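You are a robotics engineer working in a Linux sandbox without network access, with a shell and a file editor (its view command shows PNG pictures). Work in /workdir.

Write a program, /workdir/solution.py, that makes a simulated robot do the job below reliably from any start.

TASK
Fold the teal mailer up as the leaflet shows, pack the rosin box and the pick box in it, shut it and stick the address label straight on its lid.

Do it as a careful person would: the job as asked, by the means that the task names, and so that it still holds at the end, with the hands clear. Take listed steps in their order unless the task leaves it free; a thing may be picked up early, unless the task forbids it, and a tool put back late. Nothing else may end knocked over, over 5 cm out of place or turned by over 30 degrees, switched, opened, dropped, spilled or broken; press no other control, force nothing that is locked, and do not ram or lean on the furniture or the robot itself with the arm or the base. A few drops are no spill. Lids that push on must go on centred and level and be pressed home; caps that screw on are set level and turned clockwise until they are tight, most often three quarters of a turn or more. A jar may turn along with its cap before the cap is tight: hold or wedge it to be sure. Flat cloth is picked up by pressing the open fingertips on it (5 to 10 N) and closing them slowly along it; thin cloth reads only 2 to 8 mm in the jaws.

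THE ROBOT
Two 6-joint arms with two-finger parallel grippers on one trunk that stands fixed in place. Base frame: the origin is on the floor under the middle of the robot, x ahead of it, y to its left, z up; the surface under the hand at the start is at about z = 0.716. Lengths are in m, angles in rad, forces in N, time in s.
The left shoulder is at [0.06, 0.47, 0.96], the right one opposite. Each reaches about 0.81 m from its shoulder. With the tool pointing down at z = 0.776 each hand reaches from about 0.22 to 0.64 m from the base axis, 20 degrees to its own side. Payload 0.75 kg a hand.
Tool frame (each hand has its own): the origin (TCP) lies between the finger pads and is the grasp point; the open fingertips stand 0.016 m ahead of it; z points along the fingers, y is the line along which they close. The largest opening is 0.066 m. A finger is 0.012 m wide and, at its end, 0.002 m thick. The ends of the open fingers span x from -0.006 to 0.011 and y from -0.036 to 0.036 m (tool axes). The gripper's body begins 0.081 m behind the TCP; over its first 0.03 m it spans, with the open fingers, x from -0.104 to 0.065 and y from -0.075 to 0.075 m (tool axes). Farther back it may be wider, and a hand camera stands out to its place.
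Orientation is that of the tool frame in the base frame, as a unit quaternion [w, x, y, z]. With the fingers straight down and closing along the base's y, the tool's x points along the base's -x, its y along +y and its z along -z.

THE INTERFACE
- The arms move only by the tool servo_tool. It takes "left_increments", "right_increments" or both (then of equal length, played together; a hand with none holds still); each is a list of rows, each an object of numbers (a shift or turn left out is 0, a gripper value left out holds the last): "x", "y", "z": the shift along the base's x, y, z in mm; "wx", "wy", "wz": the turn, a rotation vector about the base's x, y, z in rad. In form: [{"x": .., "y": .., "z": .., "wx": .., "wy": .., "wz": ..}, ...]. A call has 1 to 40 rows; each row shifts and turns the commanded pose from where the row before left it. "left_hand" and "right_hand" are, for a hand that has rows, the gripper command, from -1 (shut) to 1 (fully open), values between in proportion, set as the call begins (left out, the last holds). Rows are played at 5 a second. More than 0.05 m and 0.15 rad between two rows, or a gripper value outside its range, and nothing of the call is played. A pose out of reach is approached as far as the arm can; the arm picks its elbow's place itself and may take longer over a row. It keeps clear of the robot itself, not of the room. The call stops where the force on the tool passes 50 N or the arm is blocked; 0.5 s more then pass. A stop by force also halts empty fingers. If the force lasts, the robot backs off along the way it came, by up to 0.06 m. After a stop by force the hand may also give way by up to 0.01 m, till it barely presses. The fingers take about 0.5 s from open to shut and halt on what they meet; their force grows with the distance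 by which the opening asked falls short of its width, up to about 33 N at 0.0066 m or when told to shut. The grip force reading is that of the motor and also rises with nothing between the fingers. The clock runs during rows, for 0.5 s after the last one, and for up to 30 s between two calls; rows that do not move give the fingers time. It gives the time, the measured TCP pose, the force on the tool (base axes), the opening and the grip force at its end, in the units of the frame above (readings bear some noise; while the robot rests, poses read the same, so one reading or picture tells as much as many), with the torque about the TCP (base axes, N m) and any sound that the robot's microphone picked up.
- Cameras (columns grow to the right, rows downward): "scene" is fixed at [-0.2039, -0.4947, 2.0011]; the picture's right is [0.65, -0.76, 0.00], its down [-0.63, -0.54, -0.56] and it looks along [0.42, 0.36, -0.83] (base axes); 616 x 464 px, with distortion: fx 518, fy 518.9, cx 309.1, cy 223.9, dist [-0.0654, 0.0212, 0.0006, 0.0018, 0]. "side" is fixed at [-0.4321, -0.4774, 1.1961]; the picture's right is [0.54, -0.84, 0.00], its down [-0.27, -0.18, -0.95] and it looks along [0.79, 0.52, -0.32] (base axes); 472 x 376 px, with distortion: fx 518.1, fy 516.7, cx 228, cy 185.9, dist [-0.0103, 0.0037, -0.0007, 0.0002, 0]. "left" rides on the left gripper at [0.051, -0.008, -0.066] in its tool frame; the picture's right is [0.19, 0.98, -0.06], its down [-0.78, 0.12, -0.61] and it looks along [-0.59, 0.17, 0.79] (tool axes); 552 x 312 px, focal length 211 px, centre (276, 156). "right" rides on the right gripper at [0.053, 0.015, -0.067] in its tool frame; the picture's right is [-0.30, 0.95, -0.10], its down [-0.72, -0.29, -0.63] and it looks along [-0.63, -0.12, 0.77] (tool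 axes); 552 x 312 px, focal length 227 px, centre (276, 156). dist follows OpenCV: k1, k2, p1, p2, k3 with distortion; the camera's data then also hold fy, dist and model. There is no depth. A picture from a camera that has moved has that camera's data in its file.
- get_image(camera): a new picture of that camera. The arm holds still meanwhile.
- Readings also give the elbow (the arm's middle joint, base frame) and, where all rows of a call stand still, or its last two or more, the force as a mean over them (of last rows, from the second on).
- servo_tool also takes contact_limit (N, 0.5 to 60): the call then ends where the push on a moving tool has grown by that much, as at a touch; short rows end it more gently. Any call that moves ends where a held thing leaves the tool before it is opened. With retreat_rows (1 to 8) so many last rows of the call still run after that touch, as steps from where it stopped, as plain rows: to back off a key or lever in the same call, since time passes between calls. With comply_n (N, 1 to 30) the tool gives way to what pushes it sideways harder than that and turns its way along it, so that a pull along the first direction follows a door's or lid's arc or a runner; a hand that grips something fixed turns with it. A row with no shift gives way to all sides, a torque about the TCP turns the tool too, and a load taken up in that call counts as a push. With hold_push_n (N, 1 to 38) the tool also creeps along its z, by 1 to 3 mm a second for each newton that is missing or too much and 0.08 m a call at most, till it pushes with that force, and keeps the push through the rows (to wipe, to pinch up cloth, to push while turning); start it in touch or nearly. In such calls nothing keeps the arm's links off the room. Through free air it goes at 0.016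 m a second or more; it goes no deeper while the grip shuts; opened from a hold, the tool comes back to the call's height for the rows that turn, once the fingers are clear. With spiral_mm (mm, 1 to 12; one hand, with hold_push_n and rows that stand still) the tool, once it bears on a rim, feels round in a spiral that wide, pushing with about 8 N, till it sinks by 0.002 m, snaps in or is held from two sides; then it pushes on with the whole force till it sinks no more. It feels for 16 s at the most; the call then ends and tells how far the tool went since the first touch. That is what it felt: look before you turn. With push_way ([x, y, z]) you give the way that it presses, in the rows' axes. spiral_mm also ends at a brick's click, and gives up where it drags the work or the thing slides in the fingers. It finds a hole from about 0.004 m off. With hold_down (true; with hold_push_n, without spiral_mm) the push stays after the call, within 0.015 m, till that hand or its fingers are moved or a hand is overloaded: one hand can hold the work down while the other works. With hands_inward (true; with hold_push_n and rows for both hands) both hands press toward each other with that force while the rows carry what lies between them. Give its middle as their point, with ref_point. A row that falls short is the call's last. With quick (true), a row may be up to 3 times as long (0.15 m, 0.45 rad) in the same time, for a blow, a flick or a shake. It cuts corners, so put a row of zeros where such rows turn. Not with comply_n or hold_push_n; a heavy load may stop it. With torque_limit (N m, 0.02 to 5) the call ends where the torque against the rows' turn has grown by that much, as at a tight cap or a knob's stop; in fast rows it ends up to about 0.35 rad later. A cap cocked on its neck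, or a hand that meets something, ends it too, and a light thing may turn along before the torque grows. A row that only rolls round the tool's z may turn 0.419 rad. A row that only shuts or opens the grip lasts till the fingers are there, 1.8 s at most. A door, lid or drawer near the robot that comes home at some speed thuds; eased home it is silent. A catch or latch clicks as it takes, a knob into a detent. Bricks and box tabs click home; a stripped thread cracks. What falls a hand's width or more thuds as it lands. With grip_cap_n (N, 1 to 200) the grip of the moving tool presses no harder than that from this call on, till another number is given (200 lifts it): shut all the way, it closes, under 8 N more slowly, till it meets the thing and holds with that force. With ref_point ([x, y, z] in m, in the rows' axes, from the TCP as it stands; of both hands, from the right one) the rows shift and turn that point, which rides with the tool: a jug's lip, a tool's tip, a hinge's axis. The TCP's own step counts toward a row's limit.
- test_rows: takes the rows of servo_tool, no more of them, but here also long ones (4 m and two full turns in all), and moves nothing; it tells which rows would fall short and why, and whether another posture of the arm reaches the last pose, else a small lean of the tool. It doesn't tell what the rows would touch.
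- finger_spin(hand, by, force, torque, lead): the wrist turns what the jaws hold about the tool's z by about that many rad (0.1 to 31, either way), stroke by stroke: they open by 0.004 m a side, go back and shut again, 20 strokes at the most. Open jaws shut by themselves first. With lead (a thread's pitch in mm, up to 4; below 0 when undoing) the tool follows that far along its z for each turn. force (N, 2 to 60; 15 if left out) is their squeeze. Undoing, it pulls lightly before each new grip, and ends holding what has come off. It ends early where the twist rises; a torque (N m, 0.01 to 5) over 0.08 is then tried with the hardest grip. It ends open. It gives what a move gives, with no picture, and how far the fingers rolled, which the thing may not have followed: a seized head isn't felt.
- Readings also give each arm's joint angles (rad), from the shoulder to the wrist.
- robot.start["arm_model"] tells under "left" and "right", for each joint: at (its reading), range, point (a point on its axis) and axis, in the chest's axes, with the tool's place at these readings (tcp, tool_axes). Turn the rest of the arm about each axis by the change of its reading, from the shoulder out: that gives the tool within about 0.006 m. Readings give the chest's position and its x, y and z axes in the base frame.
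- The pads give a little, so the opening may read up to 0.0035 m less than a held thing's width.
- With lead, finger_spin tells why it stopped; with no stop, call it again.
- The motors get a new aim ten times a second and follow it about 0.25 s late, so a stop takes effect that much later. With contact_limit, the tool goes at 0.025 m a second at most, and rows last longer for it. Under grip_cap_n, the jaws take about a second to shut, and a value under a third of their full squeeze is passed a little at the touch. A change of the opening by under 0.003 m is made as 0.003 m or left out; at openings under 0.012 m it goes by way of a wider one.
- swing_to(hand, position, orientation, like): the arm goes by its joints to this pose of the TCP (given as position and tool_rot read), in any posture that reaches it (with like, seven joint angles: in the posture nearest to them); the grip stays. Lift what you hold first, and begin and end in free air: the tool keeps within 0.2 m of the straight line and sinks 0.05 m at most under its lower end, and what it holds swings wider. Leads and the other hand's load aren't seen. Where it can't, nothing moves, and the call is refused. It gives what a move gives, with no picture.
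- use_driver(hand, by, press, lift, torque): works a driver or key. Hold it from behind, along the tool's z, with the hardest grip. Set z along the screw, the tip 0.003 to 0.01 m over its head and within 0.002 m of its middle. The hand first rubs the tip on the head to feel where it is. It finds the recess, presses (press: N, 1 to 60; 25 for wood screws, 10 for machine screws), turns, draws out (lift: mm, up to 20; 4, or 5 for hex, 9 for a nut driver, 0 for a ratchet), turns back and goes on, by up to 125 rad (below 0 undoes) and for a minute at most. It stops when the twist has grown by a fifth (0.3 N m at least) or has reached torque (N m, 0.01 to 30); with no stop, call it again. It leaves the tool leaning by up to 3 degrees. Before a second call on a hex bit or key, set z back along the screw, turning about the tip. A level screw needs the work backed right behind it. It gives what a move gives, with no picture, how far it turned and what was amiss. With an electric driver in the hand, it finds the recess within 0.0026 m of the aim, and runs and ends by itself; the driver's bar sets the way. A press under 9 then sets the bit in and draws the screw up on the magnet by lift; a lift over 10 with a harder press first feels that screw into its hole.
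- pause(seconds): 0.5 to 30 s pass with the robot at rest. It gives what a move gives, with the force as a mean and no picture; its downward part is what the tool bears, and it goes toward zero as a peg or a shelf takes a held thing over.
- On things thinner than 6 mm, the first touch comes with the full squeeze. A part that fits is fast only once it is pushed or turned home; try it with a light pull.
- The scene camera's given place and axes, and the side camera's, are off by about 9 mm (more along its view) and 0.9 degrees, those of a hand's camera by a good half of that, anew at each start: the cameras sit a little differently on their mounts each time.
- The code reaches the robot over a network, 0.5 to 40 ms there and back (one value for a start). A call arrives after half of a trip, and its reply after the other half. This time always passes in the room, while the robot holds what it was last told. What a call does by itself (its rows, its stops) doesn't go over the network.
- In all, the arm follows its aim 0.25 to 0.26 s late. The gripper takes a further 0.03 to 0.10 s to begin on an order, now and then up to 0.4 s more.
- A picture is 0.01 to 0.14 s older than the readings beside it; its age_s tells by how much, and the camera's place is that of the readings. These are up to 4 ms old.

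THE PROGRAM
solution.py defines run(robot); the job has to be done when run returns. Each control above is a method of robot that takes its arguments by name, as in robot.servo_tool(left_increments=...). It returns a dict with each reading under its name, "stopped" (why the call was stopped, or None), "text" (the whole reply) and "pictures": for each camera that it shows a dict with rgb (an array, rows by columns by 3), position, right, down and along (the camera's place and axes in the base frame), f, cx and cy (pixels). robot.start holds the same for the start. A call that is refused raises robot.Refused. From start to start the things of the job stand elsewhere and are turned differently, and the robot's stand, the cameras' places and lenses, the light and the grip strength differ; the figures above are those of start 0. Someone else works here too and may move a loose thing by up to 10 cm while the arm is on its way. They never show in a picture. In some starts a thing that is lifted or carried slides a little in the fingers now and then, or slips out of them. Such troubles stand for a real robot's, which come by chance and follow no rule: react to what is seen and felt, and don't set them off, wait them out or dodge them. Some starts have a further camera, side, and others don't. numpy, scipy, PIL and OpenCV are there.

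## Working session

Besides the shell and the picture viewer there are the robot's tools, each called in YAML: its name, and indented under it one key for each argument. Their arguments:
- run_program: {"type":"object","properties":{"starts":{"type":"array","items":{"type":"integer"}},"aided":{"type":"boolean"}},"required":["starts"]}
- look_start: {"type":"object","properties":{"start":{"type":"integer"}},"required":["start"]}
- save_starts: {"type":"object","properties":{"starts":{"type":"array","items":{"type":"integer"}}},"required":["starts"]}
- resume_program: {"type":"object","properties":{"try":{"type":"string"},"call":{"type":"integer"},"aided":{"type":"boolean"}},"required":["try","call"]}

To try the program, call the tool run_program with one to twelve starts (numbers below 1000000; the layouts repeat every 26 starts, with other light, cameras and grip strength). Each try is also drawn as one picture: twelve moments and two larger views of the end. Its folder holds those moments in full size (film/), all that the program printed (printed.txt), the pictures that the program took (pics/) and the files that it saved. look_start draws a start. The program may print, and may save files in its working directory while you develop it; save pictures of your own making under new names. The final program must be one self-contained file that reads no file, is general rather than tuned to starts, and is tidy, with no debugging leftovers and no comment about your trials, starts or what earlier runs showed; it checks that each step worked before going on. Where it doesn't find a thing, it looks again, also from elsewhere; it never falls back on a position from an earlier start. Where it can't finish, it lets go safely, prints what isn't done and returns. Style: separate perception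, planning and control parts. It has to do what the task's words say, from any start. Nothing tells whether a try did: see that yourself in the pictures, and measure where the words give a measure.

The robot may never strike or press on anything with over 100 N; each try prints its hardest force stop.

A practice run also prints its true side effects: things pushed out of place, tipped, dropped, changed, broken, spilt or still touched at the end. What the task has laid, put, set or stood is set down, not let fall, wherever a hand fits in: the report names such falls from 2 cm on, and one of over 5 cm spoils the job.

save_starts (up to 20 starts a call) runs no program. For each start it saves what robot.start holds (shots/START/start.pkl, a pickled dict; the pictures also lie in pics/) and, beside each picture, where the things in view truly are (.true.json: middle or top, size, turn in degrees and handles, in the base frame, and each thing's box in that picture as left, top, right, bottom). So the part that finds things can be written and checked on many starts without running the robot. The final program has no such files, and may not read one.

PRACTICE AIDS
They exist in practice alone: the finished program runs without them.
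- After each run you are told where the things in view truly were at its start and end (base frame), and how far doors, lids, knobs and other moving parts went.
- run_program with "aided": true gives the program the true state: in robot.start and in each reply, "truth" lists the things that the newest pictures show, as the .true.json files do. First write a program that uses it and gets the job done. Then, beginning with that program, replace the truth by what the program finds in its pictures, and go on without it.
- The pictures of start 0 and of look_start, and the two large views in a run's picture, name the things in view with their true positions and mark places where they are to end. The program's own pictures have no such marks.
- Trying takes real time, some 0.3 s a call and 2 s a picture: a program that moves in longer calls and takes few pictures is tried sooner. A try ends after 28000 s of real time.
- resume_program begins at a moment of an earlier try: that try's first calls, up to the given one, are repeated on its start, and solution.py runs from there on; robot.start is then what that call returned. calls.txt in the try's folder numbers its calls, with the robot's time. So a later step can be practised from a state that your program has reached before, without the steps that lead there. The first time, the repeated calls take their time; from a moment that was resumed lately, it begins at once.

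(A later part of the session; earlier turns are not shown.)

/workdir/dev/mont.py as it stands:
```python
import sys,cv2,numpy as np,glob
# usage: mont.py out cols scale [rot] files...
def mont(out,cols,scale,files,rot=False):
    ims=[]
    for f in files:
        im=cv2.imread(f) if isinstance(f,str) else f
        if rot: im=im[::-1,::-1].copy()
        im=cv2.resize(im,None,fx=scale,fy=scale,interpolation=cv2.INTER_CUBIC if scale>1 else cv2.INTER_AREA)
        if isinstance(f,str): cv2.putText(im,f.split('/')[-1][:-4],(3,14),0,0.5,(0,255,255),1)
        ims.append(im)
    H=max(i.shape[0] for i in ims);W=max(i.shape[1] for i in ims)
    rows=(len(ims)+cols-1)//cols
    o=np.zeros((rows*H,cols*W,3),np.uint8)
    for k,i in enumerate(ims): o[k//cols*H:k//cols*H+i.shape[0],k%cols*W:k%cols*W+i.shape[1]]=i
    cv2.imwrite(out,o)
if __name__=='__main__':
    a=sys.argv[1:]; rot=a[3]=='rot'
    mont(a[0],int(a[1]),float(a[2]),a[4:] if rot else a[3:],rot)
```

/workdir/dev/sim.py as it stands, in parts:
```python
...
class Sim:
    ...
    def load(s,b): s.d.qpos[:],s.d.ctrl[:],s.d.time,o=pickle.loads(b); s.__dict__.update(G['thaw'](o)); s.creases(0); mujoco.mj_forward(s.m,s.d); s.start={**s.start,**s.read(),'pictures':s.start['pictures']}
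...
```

```bash
cd /workdir && for f in dev/b.sh dev/build.sh dev/s.sh dev/f.sh dev/v.sh dev/show.sh dev/common.py dev/devlib.py dev/ed.py dev/ik.py; do echo "#### $f"; cat $f; done
```

```text
#### dev/b.sh
#!/bin/bash
# b.sh "python statements using j" [run dir, call] : build solution.py for the robot
cd /workdir; (cat src/*.py dev/devlib.py dev/common.py; echo "def main(robot):"; echo "    j=begin(robot); $1") > solution.py
if [ -n "$3" ]; then python3 -c "
import pickle;c=pickle.load(open('$2/ck.pkl','rb'))
assert $3 in c,sorted(c)
print('\nSTATE=%r'%c[$3])" >> solution.py; elif [ -n "$2" ]; then echo "STATE='$(tail -1 $2)'" >> solution.py; fi; python3 -m py_compile solution.py
#### dev/build.sh
#!/bin/bash
# build.sh exp.py [checkpoint file | run dir + call]
cd /workdir; cat src/*.py dev/devlib.py dev/common.py $1 > solution.py
if [ -n "$3" ]; then python3 -c "
import pickle;c=pickle.load(open('$2/ck.pkl','rb'))
assert $3 in c,sorted(c)
print('\nSTATE=%r'%c[$3])" >> solution.py
elif [ -n "$2" ]; then echo "STATE='$(tail -1 $2)'" >> solution.py; fi
python3 dev/dry.py
#### dev/s.sh
#!/bin/bash
# s.sh "python statements using j" outname [sim options] : run in my stand-in
cd /workdir; export OMP_NUM_THREADS=1 OPENBLAS_NUM_THREADS=1; C="$1"; O=/tmp/$2; shift 2
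(cat src/*.py dev/devlib.py dev/common.py; echo "def main(robot):"; echo "    j=begin(robot); $C") > $O.py
python3 dev/sim.py ${ST:-13} src=$O.py out=$O at=.385,.05,-90 feeder=.36,-.29,-90 "$@" ; cut -c1-${CUT:-200} $O/log.txt | tail -${TAIL:-200}
#### dev/f.sh
#!/bin/bash
# drop log lines that tell nothing
sed -z 's/\n      F/ F/g' | grep -v '|$' | grep -vE '\| \{(R:RO|L:LO|R:floor|L:floor)[0-9]*\}$' | grep -v pause
#### dev/v.sh
#!/bin/bash
cd /workdir; O=/tmp/$1; K=$2; shift 2; python3 dev/sim.py ${ST:-13} src=$O.py out=$O show=$K "$@"
#### dev/show.sh
#!/bin/bash
# show.sh [cols] [scale] : log and montage of the snaps of the last run
cd /workdir; python3 -c "import cv2,numpy;cv2.imwrite(\"v/a.png\",numpy.zeros((8,8),\"u1\"))"; D=${3:-$(ls -d runs/* | tail -1)}; echo $D; cut -c1-260 $D/log.txt
ls $D/s[0-9]*.jpg >/dev/null 2>&1 && python3 dev/mont.py v/a.png ${1:-3} ${2:-0.8} $D/s[0-9]*.jpg
#### dev/common.py
def aim(z,x):
    z=unit(z); x=unit(np.asarray(x,float)-z*(np.asarray(x,float)@z)); return np.c_[x,cross(z,x),z]
def lean(deg,toward): return np.sin(deg*DEG)*unit(np.r_[toward[:2],0])-np.cos(deg*DEG)*EZ
def sync(w,spread=1): w.assume_creases({n:SPY.T['teal mailer '+t]['now'] for n,t in TN.items() if 'teal mailer '+t in SPY.T},spread)
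def now(n): return SPY.T['teal mailer '+TN[n]]['now']
def true_survey(self,hand,**kw):
    w=self.world; sync(w,1.5)
    if 'OPT' in globals():
        m=SPY.T['teal mailer']; w.state[w.at['mailer']]=np.r_[m['centre'][:2],SPY.robot.zt+.0015,0,0,m['yaw']*DEG]
        for h in HANDS: w.state[w.at[h,'backlash']]=0
    else:
        vs=[self.arms.look(c) for c in('scene',OTHER[hand],hand)]; sync(w,1.5); m=SPY.T['teal mailer']; SPY.p('   true',SPY.state().replace('?',''))
        w.assume_mailer(Pose(np.add(m['centre'],[.002,0,0]),rotation(EZ*m['yaw']*DEG)),3*MM,.015); w.see_mailer(vs[2])
def begin(robot):
    Job.survey=true_survey; j=Job.__new__(Job) if 'STATE' in globals() else Job(robot)
    if 'STATE' in globals():
        o=restore()
        if isinstance(o,Arms): j.arms,j.world=o,o.world
        else: j=o
        j.arms.push={h:np.r_[p,0,0,0][:6] for h,p in j.arms.push.items()}
    else:
        j.survey('left'); j.arms.move({h:j.poses(h,[Place(230,-40,150,out=20,fore=10)]) for h in HANDS},free=True)
    SPY.job=j; return j
def ft(j,h):
    w=j.world; t=w.mailer.inverse()*w.tip(h); o=w.opening[h]/2; SPY.p('   tips',(t([[0,-o,0],[0,o,0]])*1e3).round(1).tolist(),'ff',j.arms.reading[h+'_finger_force'])
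def stepwise(j,least=8,cam='scene'):
    go=Job.go
    def g(self,hand,*places,press=0.,**kw):
        if len(places)<least: return go(self,hand,*places,press=press,**kw)
        for p,f in zip(places,np.broadcast_to(press,len(places))):
            go(self,hand,p,press=f,**kw); SPY.p('      F',iv(self.world.mailer.R.T@self.arms.reading[hand+'_contact_force']))
    Job.go=g
#### dev/devlib.py
# ---------------------------------------------------------------- development only
import pickle, base64, zlib, traceback, time
np.set_printoptions(linewidth=200, suppress=True)
TN={'front':'front wall','back':'back wall','lid':'lid','tuck':'tuck flap'}
for _s in HANDS: TN.update({f'{_s} front ear':f'{_s} front ear',f'{_s} back ear':f'{_s} back ear',f'{_s} outer':f'{_s} outer wall',f'{_s} top':f'{_s} wall top',f'{_s} inner':f'{_s} inner wall',f'{_s} wing':f'{_s} lid wing'})
SHORT={n:''.join(w[0] for w in n.split()).upper() if ' ' in n else n for n in TN}
iv=lambda v:','.join(str(int(round(x))) for x in v)
class Spy:
    def __init__(s,robot):
        s.robot=robot; s.start=robot.start; s.Refused=robot.Refused; s.n=0; s.f=open('log.txt','w'); s.T={}; s.world=None; s.pics=[]; s.take(robot.start); s.goal={}; s.old=[]; s.wid={}
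    def p(s,*a): print(*a,file=s.f,flush=True)
    def take(s,r):
        for t in r.get('truth') or []: s.T[t['name']]=t
        s.fresh={t['name'] for t in r.get('truth') or []}
    def state(s):
        m=s.T.get('teal mailer')
        if not m: return ''
        return ' '.join(f"{SHORT[n]}={s.T['teal mailer '+t]['now']:.0f}"+('' if 'teal mailer '+t in s.fresh else '?') for n,t in TN.items() if abs(s.T.get('teal mailer '+t,{}).get('now',0))>0.6)+f" M{','.join(str(round(v*1e3)) for v in m['centre'])}/{m['yaw']:.0f}"+(f"/tilt{m['tilt']}" if m['tilt'] else '')+('' if 'teal mailer' in s.fresh else '?')
    def servo_tool(s,**kw):
        r=s.robot.servo_tool(**kw); s.n+=1; s.take(r); s.last=kw; s.r=r
        return r
    def after(s):
        r=s.r; w=s.world; o=f'{s.n} '
        for h in HANDS:
            if h+'_increments' in s.last:
                t=w.mailer.inverse()*w.tip(h); o+=f"{h[0].upper()} {iv(t.p*1e3)} "
                e=w.mailer.R.T@(w.tip(h).p-s.goal[h].p)*1e3 if h in s.goal else np.zeros(3); F=w.mailer.R.T@r[h+'_contact_force']
                o+=(f"e{iv(e)} " if np.linalg.norm(e)>2 else '')+(f"F{iv(F)} " if np.linalg.norm(F)>15 else '')+(f"w{r[h+'_width']*1e3:.1f} " if abs(r[h+'_width']-s.wid.get(h,9))>4e-4 else ''); s.wid[h]=r[h+'_width']
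        ex=[l for l in r['text'].split('\n') if not l.startswith(('left_','right_','t:','chest','stops so')) and 'allow' not in l]
        st=s.state().split(); old=getattr(s,'old',[]); s.old=st; s.p(' '.join(o.split()).replace('[ ','[').replace(' ]',']').replace('. ',' ').replace('.]',']'),'|',*[v for v in st if v.rstrip('?') not in [o.rstrip('?') for o in old]],*[e[:130] for e in ex if len(e)>2])
    def get_image(s,camera):
        r=s.robot.get_image(camera=camera); s.n+=1; s.take(r); s.lastpic=r['pictures'][camera]
        if s.world is not None: s.pics.append(dict(n=s.n,camera=camera,data=r['pictures'][camera],world=pickle.dumps(freeze(s.world)),truth=dict(s.T)))
        return r
    def __getattr__(s,k):
        def f(**kw):
            r=getattr(s.robot,k)(**kw); s.n+=1; s.take(r); s.p(s.n,k,[l for l in r['text'].split('\n') if not l.startswith(('left_','right_','t:','chest'))]); return r
        return f
def freeze(o):
    if isinstance(o,Spy): return ('@spy',)
    if type(o).__name__ in globals() and isinstance(globals()[type(o).__name__],type) and hasattr(o,'__dict__'): return ('@',type(o).__name__,id(o),{k:freeze(v) for k,v in o.__dict__.items()})
    if isinstance(o,dict): return {k:freeze(v) for k,v in o.items() if k not in('pictures',)}
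    if isinstance(o,list): return [freeze(v) for v in o]
    return o
def thaw(o,spy=None,memo=None):
    memo={} if memo is None else memo
    if isinstance(o,tuple) and len(o) and isinstance(o[0],str) and o[0]=='@spy': return spy
    if isinstance(o,tuple) and len(o) and isinstance(o[0],str) and o[0]=='@':
        if o[2] not in memo:
            c=globals()[o[1]]; x=memo[o[2]]=c.__new__(c); x.__dict__.update({k:thaw(v,spy,memo) for k,v in o[3].items()})
        return memo[o[2]]
    if isinstance(o,dict): return {k:thaw(v,spy,memo) for k,v in o.items()}
    if isinstance(o,list): return [thaw(v,spy,memo) for v in o]
    return o
def overlay(world,view,raw=None):
    im=np.ascontiguousarray((view.rgb if raw is None else raw)[:,:,::-1]).astype('u1'); im=cv2.resize(im,None,fx=2,fy=2,interpolation=cv2.INTER_CUBIC); world.place(view)
    poses=panel_poses(world.mailer,world.creases)
    for n,pn in PANELS.items():
        P=poses[n](pn.outline)
        for a,b in zip(P,np.roll(P,-1,0)):
            Q=a+np.linspace(0,1,max(2,int(np.linalg.norm(b-a)/0.004)))[:,None]*(b-a)
            for u in view.project(Q[view.shows(Q,0)]): cv2.circle(im,tuple((u*2+.5).round().astype(int).tolist()),1,(255,255,255),-1)
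    if hasattr(view,'matches'):
        for u,n,o,f in zip(*view.matches[:4]): cv2.circle(im,tuple(((u+n*o*f)*2+.5).round().astype(int).tolist()),2,(0,255,0) if f and abs(o)<1.2 else (0,0,255),-1)
    return im[::-1,::-1] if view.camera in HANDS else im
def instrument(spy):
    call,move,see=Arms._call,Arms.move,World.see_mailer
    def _call(self,**kw):
        r=call(self,**kw); spy.world=self.world; spy.after(); return r
    def _move(self,paths,*a,**kw):
        autock(self)
        spy.goal={h:p if isinstance(p,Pose) else list(p)[-1] for h,p in paths.items()}; return move(self,paths,*a,**kw)
    def _see(self,view,*a,**kw):
        t0={h:self.mailer.inverse()(self.tip(h).p) for h in HANDS}; r=see(self,view,*a,**kw)
        spy.p(spy.n,'see',view.camera,r[0],round(r[1],2),'est',(self.mailer.p*1e3).round(1),round(self.mailer.yaw/DEG,1),'dtip',*[((self.mailer.inverse()(self.tip(h).p)-t0[h])*1e3).round(1) for h in HANDS if h==view.camera],' '.join(f'{SHORT[n]}={v/DEG:.0f}' for n,v in self.creases.items() if abs(v)>0.02))
        cv2.imwrite(f'o{spy.n:03d}_{view.camera}.jpg',overlay(self,view)); return r
    jp=Arms.joint_path
    def _jp(self,hand,*a,**kw):
        q=jp(self,hand,*a,**kw)
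        if q is not None and (q[:,4].min()<.25 or self.world.arms[hand].slack(q)<.06): spy.p('   tight',hand,'j5',q[:,4].min().round(2),'slack',self.world.arms[hand].slack(q).round(2))
        return q
    Arms.joint_path=_jp; grip=Arms.grip
    def _grip(self,*a,**kw): autock(self); return grip(self,*a,**kw)
    Arms._call,Arms.move,World.see_mailer,Arms.grip=_call,_move,_see,_grip
def checkpoint(name,obj):
    open(f'ck_{name}.txt','w').write(f'{SPY.n}\n'+base64.b64encode(zlib.compress(pickle.dumps((SPY.n,SPY.T,freeze(obj))))).decode()); SPY.p('CHECKPOINT',name,SPY.n)
CK={}
def autock(a):
    SPY.a=a; CK[SPY.n]=base64.b64encode(zlib.compress(pickle.dumps((SPY.n,SPY.T,freeze(getattr(SPY,'job',None) if 'job' in SPY.__dict__ else a))),1)).decode()
def restore():
    SPY.n,T,o=pickle.loads(zlib.decompress(base64.b64decode(STATE))); SPY.T={**T,**SPY.T}; return thaw(o,SPY)
def snap(*cams):
    for c in cams:
        im=SPY.get_image(camera=c)['pictures'][c]['rgb'][:,:,::-1]; cv2.imwrite(f's{SPY.n:03d}_{c}.jpg',im[::-1,::-1] if c in HANDS else im,[1,95])
    SPY.p(SPY.n,'snap',*cams,'|',SPY.state())
def run(robot):
    global SPY
    SPY=Spy(robot); instrument(SPY)
    try: main(SPY)
    except Exception as e:
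        tb=traceback.extract_tb(e.__traceback__)[2:]; SPY.p('EXC',repr(e),'>'.join(t.name for t in tb)); SPY.p('  ',*[t.line[:150] for t in tb if t.name not in('go','fly','_move','move','_rows','settle','reach')][-1:])
        t=e.__traceback__
        while t.tb_next: t=t.tb_next
        q=t.tb_frame.f_locals.get('path')
        if isinstance(q,np.ndarray): SPY.p('  q',q.min(0).round(2),q.max(0).round(2))
    finally:
        pickle.dump(SPY.pics,open('pics.pkl','wb'))
        if 'a' in SPY.__dict__: autock(SPY.a)
        pickle.dump(CK,open('ck.pkl','wb'))
#### dev/ed.py
def ed(f,*pairs):
    f='/workdir/'+f; s=open(f).read()
    for a,b in zip(pairs[::2],pairs[1::2]):
        if isinstance(a,tuple):
            assert s.count(a[0])==1,(s.count(a[0]),a[0]); i=s.index(a[0]); k=s.index(a[1],i+1) if a[1] else len(s); s=s[:i]+b+s[k:]
        else: assert s.count(a)==1,(s.count(a),a); s=s.replace(a,b)
    open(f,'w').write(s)
J,P,C,PL,M='src/f_job.py','src/c_perception.py','src/d_control.py','src/e_planning.py','src/b_models.py'
import sys; exec(sys.stdin.read())
#### dev/ik.py
from lib import *
st=pickle.load(open('shots/13/start.pkl','rb')); w=World(st); P=Place
for at in eval(sys.argv[2]) if len(sys.argv)>2 else [(.38,.04,-90)]:
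  M=Pose([at[0],at[1],.722],rotation(EZ*at[2]*DEG)); print('station',at)
  for p in eval(sys.argv[1]):
    o=' '.join(f'{k}={v:g}' for k,v in p.values.items() if v)
    for h in HANDS:
        q=w.arms[h].posture(M*p.pose(h)*TIP.inverse(),w.joints[h]); o+=f'  {h[0].upper()} '+('none' if q is None else ' '.join(f'{v:.2f}' for v in q[1:]))
    print(o)
```

```bash
cd /workdir && dev/show.sh 3 0.8 runs/042_start13; ls runs/042_start13 | head -30; tail -5 runs/042_start13/calls.txt | cut -c1-200; grep -n "j=begin" runs/042_start13/solution.py | cut -c1-400
```

```text
runs/042_start13
163 R 146,0,14 w59.7 | front=85 back=85 LFE=89? LBE=89? LO=50? LT=55 LI=39 LW=1 RFE=-13 RBE=-16 RT=1 M378,38,727/-93
164 R 146,0,5 F3,-3,36 | M379,38,727/-93
165 L -159,-5,66 w49.8 |
166 L -73,-2,42 e0,0,2 | LFE=94 LBE=94 LO=88 LT=77 LI=52 M379,38,727/-94
167 L -86,-2,28 e2,0,2 w41.9 | LFE=89 LBE=89 LO=89 LT=94 LI=64
168 L -89,-1,29 e3,1,3 w31.4 | LFE=92 LBE=92 LO=90 LT=80 LI=87 stopped in row 3 (left hand): the held thing left the tool; the commanded pose is now the measured one
169 L -91,0,28 e3,2,2 w24.8 | LT=70 LI=105 M381,37,727/-94 stopped in row 2 (left hand): the held thing left the tool; the commanded pose is now the measured one
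170 L -92,0,28 e3,2,2 | LFE=90 LBE=90 LT=71 LI=104
171 L -92,0,28 e3,3,2 w16.5 | LT=65 LI=115
172 pause []
174 snap left right | front=85 back=85? LFE=90 LBE=90 LO=90 LT=65 LI=115 LW=1? RFE=-13 RBE=-16 RT=1 M381,37,727/-94
calls.txt
ck.pkl
film
film.png
log.txt
pics
pics.pkl
printed.txt
s173_left.jpg
s174_right.jpg
solution.py
170 357.5 s servo_tool
171 359.1 s servo_tool
172 361.6 s pause
173 361.7 s get_image
174 361.7 s get_image
1168:    j=begin(robot); j.hold('right');j.lock_side('left');j.arms.robot.pause(seconds=2);snap('left','right')
```

View /workdir/v/a.png

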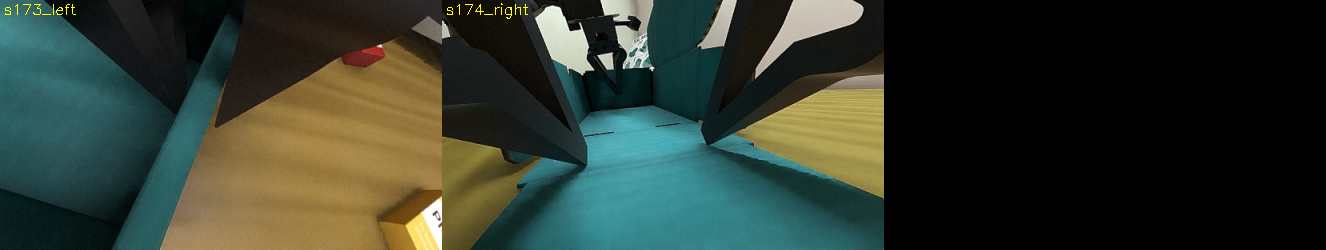

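```bash
cd /workdir && dev/b.sh "
    t=j.world.tip('left');ft(j,'left')
    j.arms.move({'left':[t]},grip={'left':0},grip_cap_n=10);ft(j,'left')
    for f in (8,16,24): j.arms.move({'left':[t]},push={'left':np.r_[0,0,-f,0,0,0]});ft(j,'left')
    snap('right')
    j.arms.move({'left':[t]},grip={'left':.024});ft(j,'left')
    j.arms.move({'left':[t]},grip={'left':.04});ft(j,'left');snap('right')" runs/042_start13 174
```

```text
(no output)
```

resume_program:
  try: "042_start13"
  call: 174
  aided: true

```text
start 13: the program ran to its end; ended at 370 s after 8 calls; force stops 0; side effects: kit mailer right side is still touched; picture: runs/043_start13/film.png
truly, at the start (base frame, m): teal mailer middle [0.331, 0.014, 0.727], turned -101.0 degrees; rosin box middle [0.228, 0.272, 0.736], turned -67.0 degrees; teal mailer inside top [0.335, 0.013, 0.729], turned -101.0 degrees; pick box middle [0.398, 0.339, 0.735], turned 32.0 degrees; address label middle [0.462, -0.254, 0.801], turned -101.0 degrees; teal mailer right outer wall middle [0.308, -0.109, 0.727], turned to -0.0 degrees (shut 90.0, open 0.0); teal mailer right wall top middle [0.301, -0.143, 0.727], turned to 0.0 degrees (shut 90.0, open 0.0); teal mailer right back ear middle [0.393, -0.113, 0.727], turned to 0.0 degrees (shut 90.0, open 0.0); teal mailer right inner wall middle [0.295, -0.177, 0.727], turned to 0.0 degrees (shut 90.0, open 0.0); teal mailer right front ear middle [0.227, -0.082, 0.727], turned to -0.0 degrees (shut 90.0, open 0.0); teal mailer back wall middle [0.415, -0.002, 0.727], turned to -0.0 degrees (shut 90.0, open 0.0); teal mailer right lid wing middle [0.478, -0.12, 0.727], turned to 0.0 degrees (shut 90.0, open 0.0); teal mailer front wall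 middle [0.247, 0.03, 0.727], turned to 0.0 degrees (shut 90.0, open 0.0); teal mailer lid middle [0.497, -0.017, 0.727], turned to -0.0 degrees (shut 90.0, open 0.0); label feeder middle [0.502, -0.262, 0.763], turned -101.0 degrees; teal mailer left inner wall middle [0.366, 0.205, 0.727], turned to 0.0 degrees (shut 90.0, open 0.0)
truly, at the end (base frame, m): teal mailer middle [0.381, 0.038, 0.727], turned -94.0 degrees; rosin box middle [0.228, 0.272, 0.736], turned -67.0 degrees; teal mailer inside top [0.385, 0.037, 0.729], turned -94.0 degrees; pick box middle [0.398, 0.339, 0.735], turned 32.0 degrees; address label middle [0.462, -0.254, 0.801], turned -101.0 degrees; teal mailer left inner wall middle [0.387, 0.124, 0.76], turned to 100.0 degrees (shut 90.0, open 0.0); teal mailer left outer wall middle [0.387, 0.131, 0.759], turned to 89.7 degrees (shut 90.0, open 0.0); teal mailer right wall top middle [0.369, -0.122, 0.727], turned to 1.0 degrees (shut 90.0, open 0.0); teal mailer left front ear middle [0.356, 0.13, 0.758], turned to 89.5 degrees (shut 90.0, open 0.0); teal mailer left wall top middle [0.387, 0.128, 0.791], turned to 79.9 degrees (shut 90.0, open 0.0); teal mailer right outer wall middle [0.372, -0.087, 0.727], turned to -0.0 degrees (shut 90.0, open 0.0); teal mailer right inner wall middle [0.367, -0.156, 0.728], turned to -0.0 degrees (shut 90.0, open 0.0); teal mailer left back ear middle [0.418, 0.125, 0.758], turned to 89.5 degrees (shut 90.0, open 0.0); teal mailer right front ear middle [0.312, -0.071, 0.757], turned to -13.1 degrees (shut 90.0, open 0.0); teal mailer right back ear middle [0.434, -0.079, 0.757], turned to -16.1 degrees (shut 90.0, open 0.0); teal mailer front wall middle [0.326, 0.041, 0.758], turned to 88.0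 degrees (shut 90.0, open 0.0)
truly, parts that move: teal mailer right outer wall turns from 90 (shut) to 0 (open) degrees: -0 at the start, -0.1 to -0 on the way, -0 at the end; teal mailer right wall top turns from 90 (shut) to 0 (open) degrees: 0 at the start, 0 to 1 on the way, 1 at the end; teal mailer right back ear turns from 90 (shut) to 0 (open) degrees: 0 at the start, -16.1 to 0 on the way, -16.1 at the end; teal mailer right inner wall turns from 90 (shut) to 0 (open) degrees: 0 at the start, 0 to 0 on the way, -0 at the end; teal mailer right front ear turns from 90 (shut) to 0 (open) degrees: -0 at the start, -13.1 to -0 on the way, -13.1 at the end; teal mailer back wall turns from 90 (shut) to 0 (open) degrees: -0 at the start, -0 to 85.2 on the way, 85.2 at the end; teal mailer right lid wing turns from 90 (shut) to 0 (open) degrees: 0 at the start, 0 to 0 on the way, -0 at the end; teal mailer front wall turns from 90 (shut) to 0 (open) degrees: 0 at the start, 0 to 88 on the way, 88 at the end
```

```bash
cd /workdir && dev/show.sh
```

```text
runs/043_start13
   tips [[-99.5, -0.0, 31.2], [-83.9, 0.4, 25.8]] ff 29.2
175 L -92,0,29 w17.2 | front=85 back=85? LFE=90 LBE=90 LO=90 LT=66 LI=114 LW=1? RFE=-13 RBE=-16 RT=1 M381,37,727/-94
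   tips [[-99.7, -0.1, 31.6], [-83.5, 0.3, 26.0]] ff 11.6
176 L -92,0,28 F-8,-6,22 w17.8 | LT=80 LI=101 heard: click, click
   tips [[-100.3, -0.4, 30.5], [-83.5, -0.1, 24.5]] ff 11.3
177 L -92,0,27 F-6,-5,28 |
   tips [[-100.3, -0.3, 30.4], [-83.5, -0.0, 24.4]] ff 11.1
178 L -93,0,20 e-1,0,-8 F-2,0,27 w19.8 |
   tips [[-102.2, 0.3, 23.3], [-83.6, 0.7, 16.8]] ff 10.8
179 snap right | front=85 back=85? LFE=90 LBE=90 LO=90 LT=80 LI=101 LW=1? RFE=-13 RBE=-16 RT=1 M381,37,727/-94
180 L -94,-2,20 e-2,-2,-9 w23.8 | front=88 LI=100 M381,38,727/-94
   tips [[-105.0, -2.5, 23.9], [-82.6, -1.8, 15.7]] ff 0.0
181 L -94,-2,20 e-2,-2,-9 w39.6 |
   tips [[-112.8, -2.2, 26.6], [-75.6, -1.5, 12.9]] ff 0.0
182 snap right | front=88 back=85? LFE=90 LBE=90 LO=90 LT=80 LI=100 LW=1? RFE=-13 RBE=-16 RT=1 M381,38,727/-94
```

```bash
cd /workdir
cat dev/lay.py dev/lib.py; cd dev; python3 - <<'E'
import json,glob
for n in range(26):
    T={}
    for g in glob.glob(f'/workdir/shots/{n}/pics/*.true.json'):
        for t in json.load(open(g))['things']: T[t['name']]=t
    s=f'{n:2d} '+('S' if glob.glob(f'/workdir/shots/{n}/pics/*side.png') else ' ')
    for k in('teal mailer','rosin box','pick box','label feeder'):
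        t=T.get(k); s+=f'  {k[:5]} '+('-' if not t else f"{t['centre'][0]*1e3:4.0f},{t['centre'][1]*1e3:4.0f}/{t['yaw']:4.0f}")
    print(s, [k for k in T if 'teal mailer' not in k and k not in('rosin box','pick box','label feeder','address label')])
E
```

```text
from lib import *
def truth_of(n):
    T={}
    for g in glob.glob(f'/workdir/shots/{n}/pics/*.true.json'):
        for t in json.load(open(g))['things']: T[t['name']]=t
    return T
if __name__=='__main__':
  tiles=[]
  for n in range(26):
    T=truth_of(n); im=np.full((170,270,3),255,'u1'); px=lambda P:np.c_[135-P[:,1]*250,200-P[:,0]*250].round().astype('i4')
    m=T['teal mailer']; M=Pose(m['centre'],rotation(EZ*m['yaw']*DEG))
    for p in PANELS.values(): cv2.fillPoly(im,[px(M(p.outline))],(160,160,40)); cv2.polylines(im,[px(Pose([.37,0,0],rotation(-EZ*np.pi/2))(p.outline))],True,(0,0,0))
    for k,c in(('rosin box',(0,0,200)),('pick box',(0,200,230)),('label feeder',(60,60,60)),('address label',(200,200,200))):
        if k in T: t=T[k]; cv2.fillPoly(im,[px(Pose(t['centre'],rotation(EZ*t['yaw']*DEG))(np.array([[1,1,0],[1,-1,0],[-1,-1,0],[-1,1,0]])*t['size']/2))],c)
    cv2.line(im,(0,157),(270,157),(0,0,255)); cv2.putText(im,str(n),(3,14),0,.5,(0,0,0)); cv2.rectangle(im,(0,0),(269,169),(0,0,0)); tiles.append(im)
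  tiles+=[tiles[0]*0]*4; cv2.imwrite('/workdir/v/a.png',np.vstack([np.hstack(tiles[i:i+5]) for i in range(0,30,5)]))
import glob,pickle,sys,json,os
src=''.join(open(f).read() for f in sorted(glob.glob('/workdir/src/*.py')))+open('/workdir/dev/devlib.py').read()
exec(compile(src,'all','exec'),globals())
 0 S  teal   327, -73/-140  rosin  394, 195/-141  pick   488, 203/-116  label - []
 1 S  teal   352, -49/ -79  rosin  333, 241/ -75  pick   440, 221/ -79  label - []
 2 S  teal   346, -91/-128  rosin  319, 278/-120  pick   414, 218/-131  label  274,-380/ -88 []
 3 S  teal   329,-173/ -88  rosin  344, 181/-124  pick   439, 170/ 140  label - []
 4 S  teal   334, -63/-101  rosin  232, 219/ -75  pick   330, 224/  91  label - []
 5 S  teal   323,-123/ -99  rosin  356, 168/ -96  pick   460, 108/-180  label  288,-440/ -95 []
 6 S  teal   290,-133/ -85  rosin  231, 133/ -71  pick   398,  95/-173  label  308,-459/ -59 []
 7 S  teal   283,  -7/ -63  rosin  273, 249/-117  pick   363, 273/ -54  label - []
 8 S  teal   265, -49/-104  rosin  261, 267/ -84  pick   373, 245/-114  label - []
 9 S  teal   273, -71/ -81  rosin  260, 251/ -62  pick   383, 300/  56  label - []
10 S  teal   298,  86/-125  rosin  242, 283/ -93  pick   332, 329/-100  label - []
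11 S  teal   294, -59/ -71  rosin  319, 177/-129  pick   415, 198/ 173  label  357,-437/ -86 []
12 S  teal   293,  -4/ -66  rosin  268, 266/-104  pick   361, 269/ -63  label  420,-335/ -74 ['mailer leaflet']
13 S  teal   331,  14/-101  rosin  228, 272/ -67  pick   398, 339/  32  label  502,-262/-101 []
14 S  teal   314, -22/-128  rosin  353, 271/-127  pick   474, 270/ 116  label - []
15 S  teal   317,  53/ -80  rosin  318, 337/ -92  pick   402, 335/ -68  label - []
16 S  teal   231, -13/ -82  rosin  252, 287/-102  pick   386, 302/ -65  label  425,-312/ -92 []
17 S  teal   377, -29/ -56  rosin  295, 254/ -51  pick   448, 273/-120  label  376,-312/-101 []
18 S  teal   282,  36/-102  rosin  249, 340/ -72  pick   372, 293/ 106  label - ['mailer leaflet']
19 S  teal   309, 104/ -87  rosin  378, 304/ -77  pick   477, 300/ -99  label  304,-262/-125 []
20 S  teal   281,  -3/ -93  rosin  225, 305/ -90  pick   394, 264/ 140  label - []
21 S  teal   341, -23/-113  rosin  285, 331/ -63  pick   403, 319/ 114  label - []
22 S  teal   292,  -9/ -71  rosin  306, 281/-111  pick   425, 253/ -73  label - ['mailer leaflet']
23 S  teal   343,   6/-114  rosin  415, 316/-117  pick   513, 281/  27  label - []
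24 S  teal   315, -35/-116  rosin  330, 259/ -90  pick   422, 280/   9  label - []
25 S  teal   351, -16/ -36  rosin  267, 299/ -73  pick   340, 330/ 111  label  476,-289/ -82 []
```

```bash
cd /workdir/dev && python3 lay.py; python3 - <<'E'
import json,glob
for n in range(26):
    T={}
    for g in glob.glob(f'/workdir/shots/{n}/pics/*.true.json'):
        for t in json.load(open(g))['things']: T[t['name']]=t
    for k in('address label','mailer leaflet'):
        t=T.get(k)
        if t: print(n,k[:5],[round(v*1e3) for v in t['centre']],round(t['yaw']),[round(v*1e3) for v in t['size']] if 'leaf' in k else '',end='; ')
E
python3 ik.py "[Place(62,54,200,out=85,twist=t) for t in (0,90,180,-90)]+[Place(62,30,135,out=90,twist=t) for t in (0,90,170,-90)]" "[(.34,0,-90)]"
```

```text
0 addre [288, -418, 791] -102 ; 1 addre [325, -386, 798] -107 ; 2 addre [234, -382, 804] -88 ; 3 addre [272, -466, 798] -111 ; 4 addre [354, -413, 796] -59 ; 5 addre [248, -436, 788] -95 ; 6 addre [273, -479, 793] -59 ; 7 addre [373, -358, 796] -94 ; 8 addre [306, -379, 795] -82 ; 9 addre [334, -361, 805] -89 ; 10 addre [336, -336, 798] -102 ; 11 addre [317, -439, 798] -86 ; 12 addre [381, -346, 789] -74 ; 12 maile [544, 549, 847] -93 [420, 193, 265]; 13 addre [462, -254, 801] -101 ; 14 addre [277, -346, 792] -104 ; 15 addre [465, -295, 794] -60 ; 16 addre [385, -311, 793] -92 ; 17 addre [337, -305, 804] -101 ; 18 addre [269, -323, 786] -83 ; 18 maile [611, 446, 844] -75 [420, 193, 265]; 19 addre [271, -239, 796] -125 ; 20 addre [252, -345, 788] -70 ; 21 addre [353, -300, 797] -114 ; 22 addre [350, -343, 787] -78 ; 22 maile [581, 471, 845] -84 [420, 193, 265]; 23 addre [234, -259, 801] -119 ; 24 addre [341, -385, 802] -74 ; 25 addre [436, -295, 790] -82 ; Traceback (most recent call last):
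  File "/workdir/dev/ik.py", line 2, in <module>
    st=pickle.load(open('shots/13/start.pkl','rb')); w=World(st); P=Place
                   ~~~~^^^^^^^^^^^^^^^^^^^^^^^^^^^
FileNotFoundError: [Errno 2] No such file or directory: 'shots/13/start.pkl'
```

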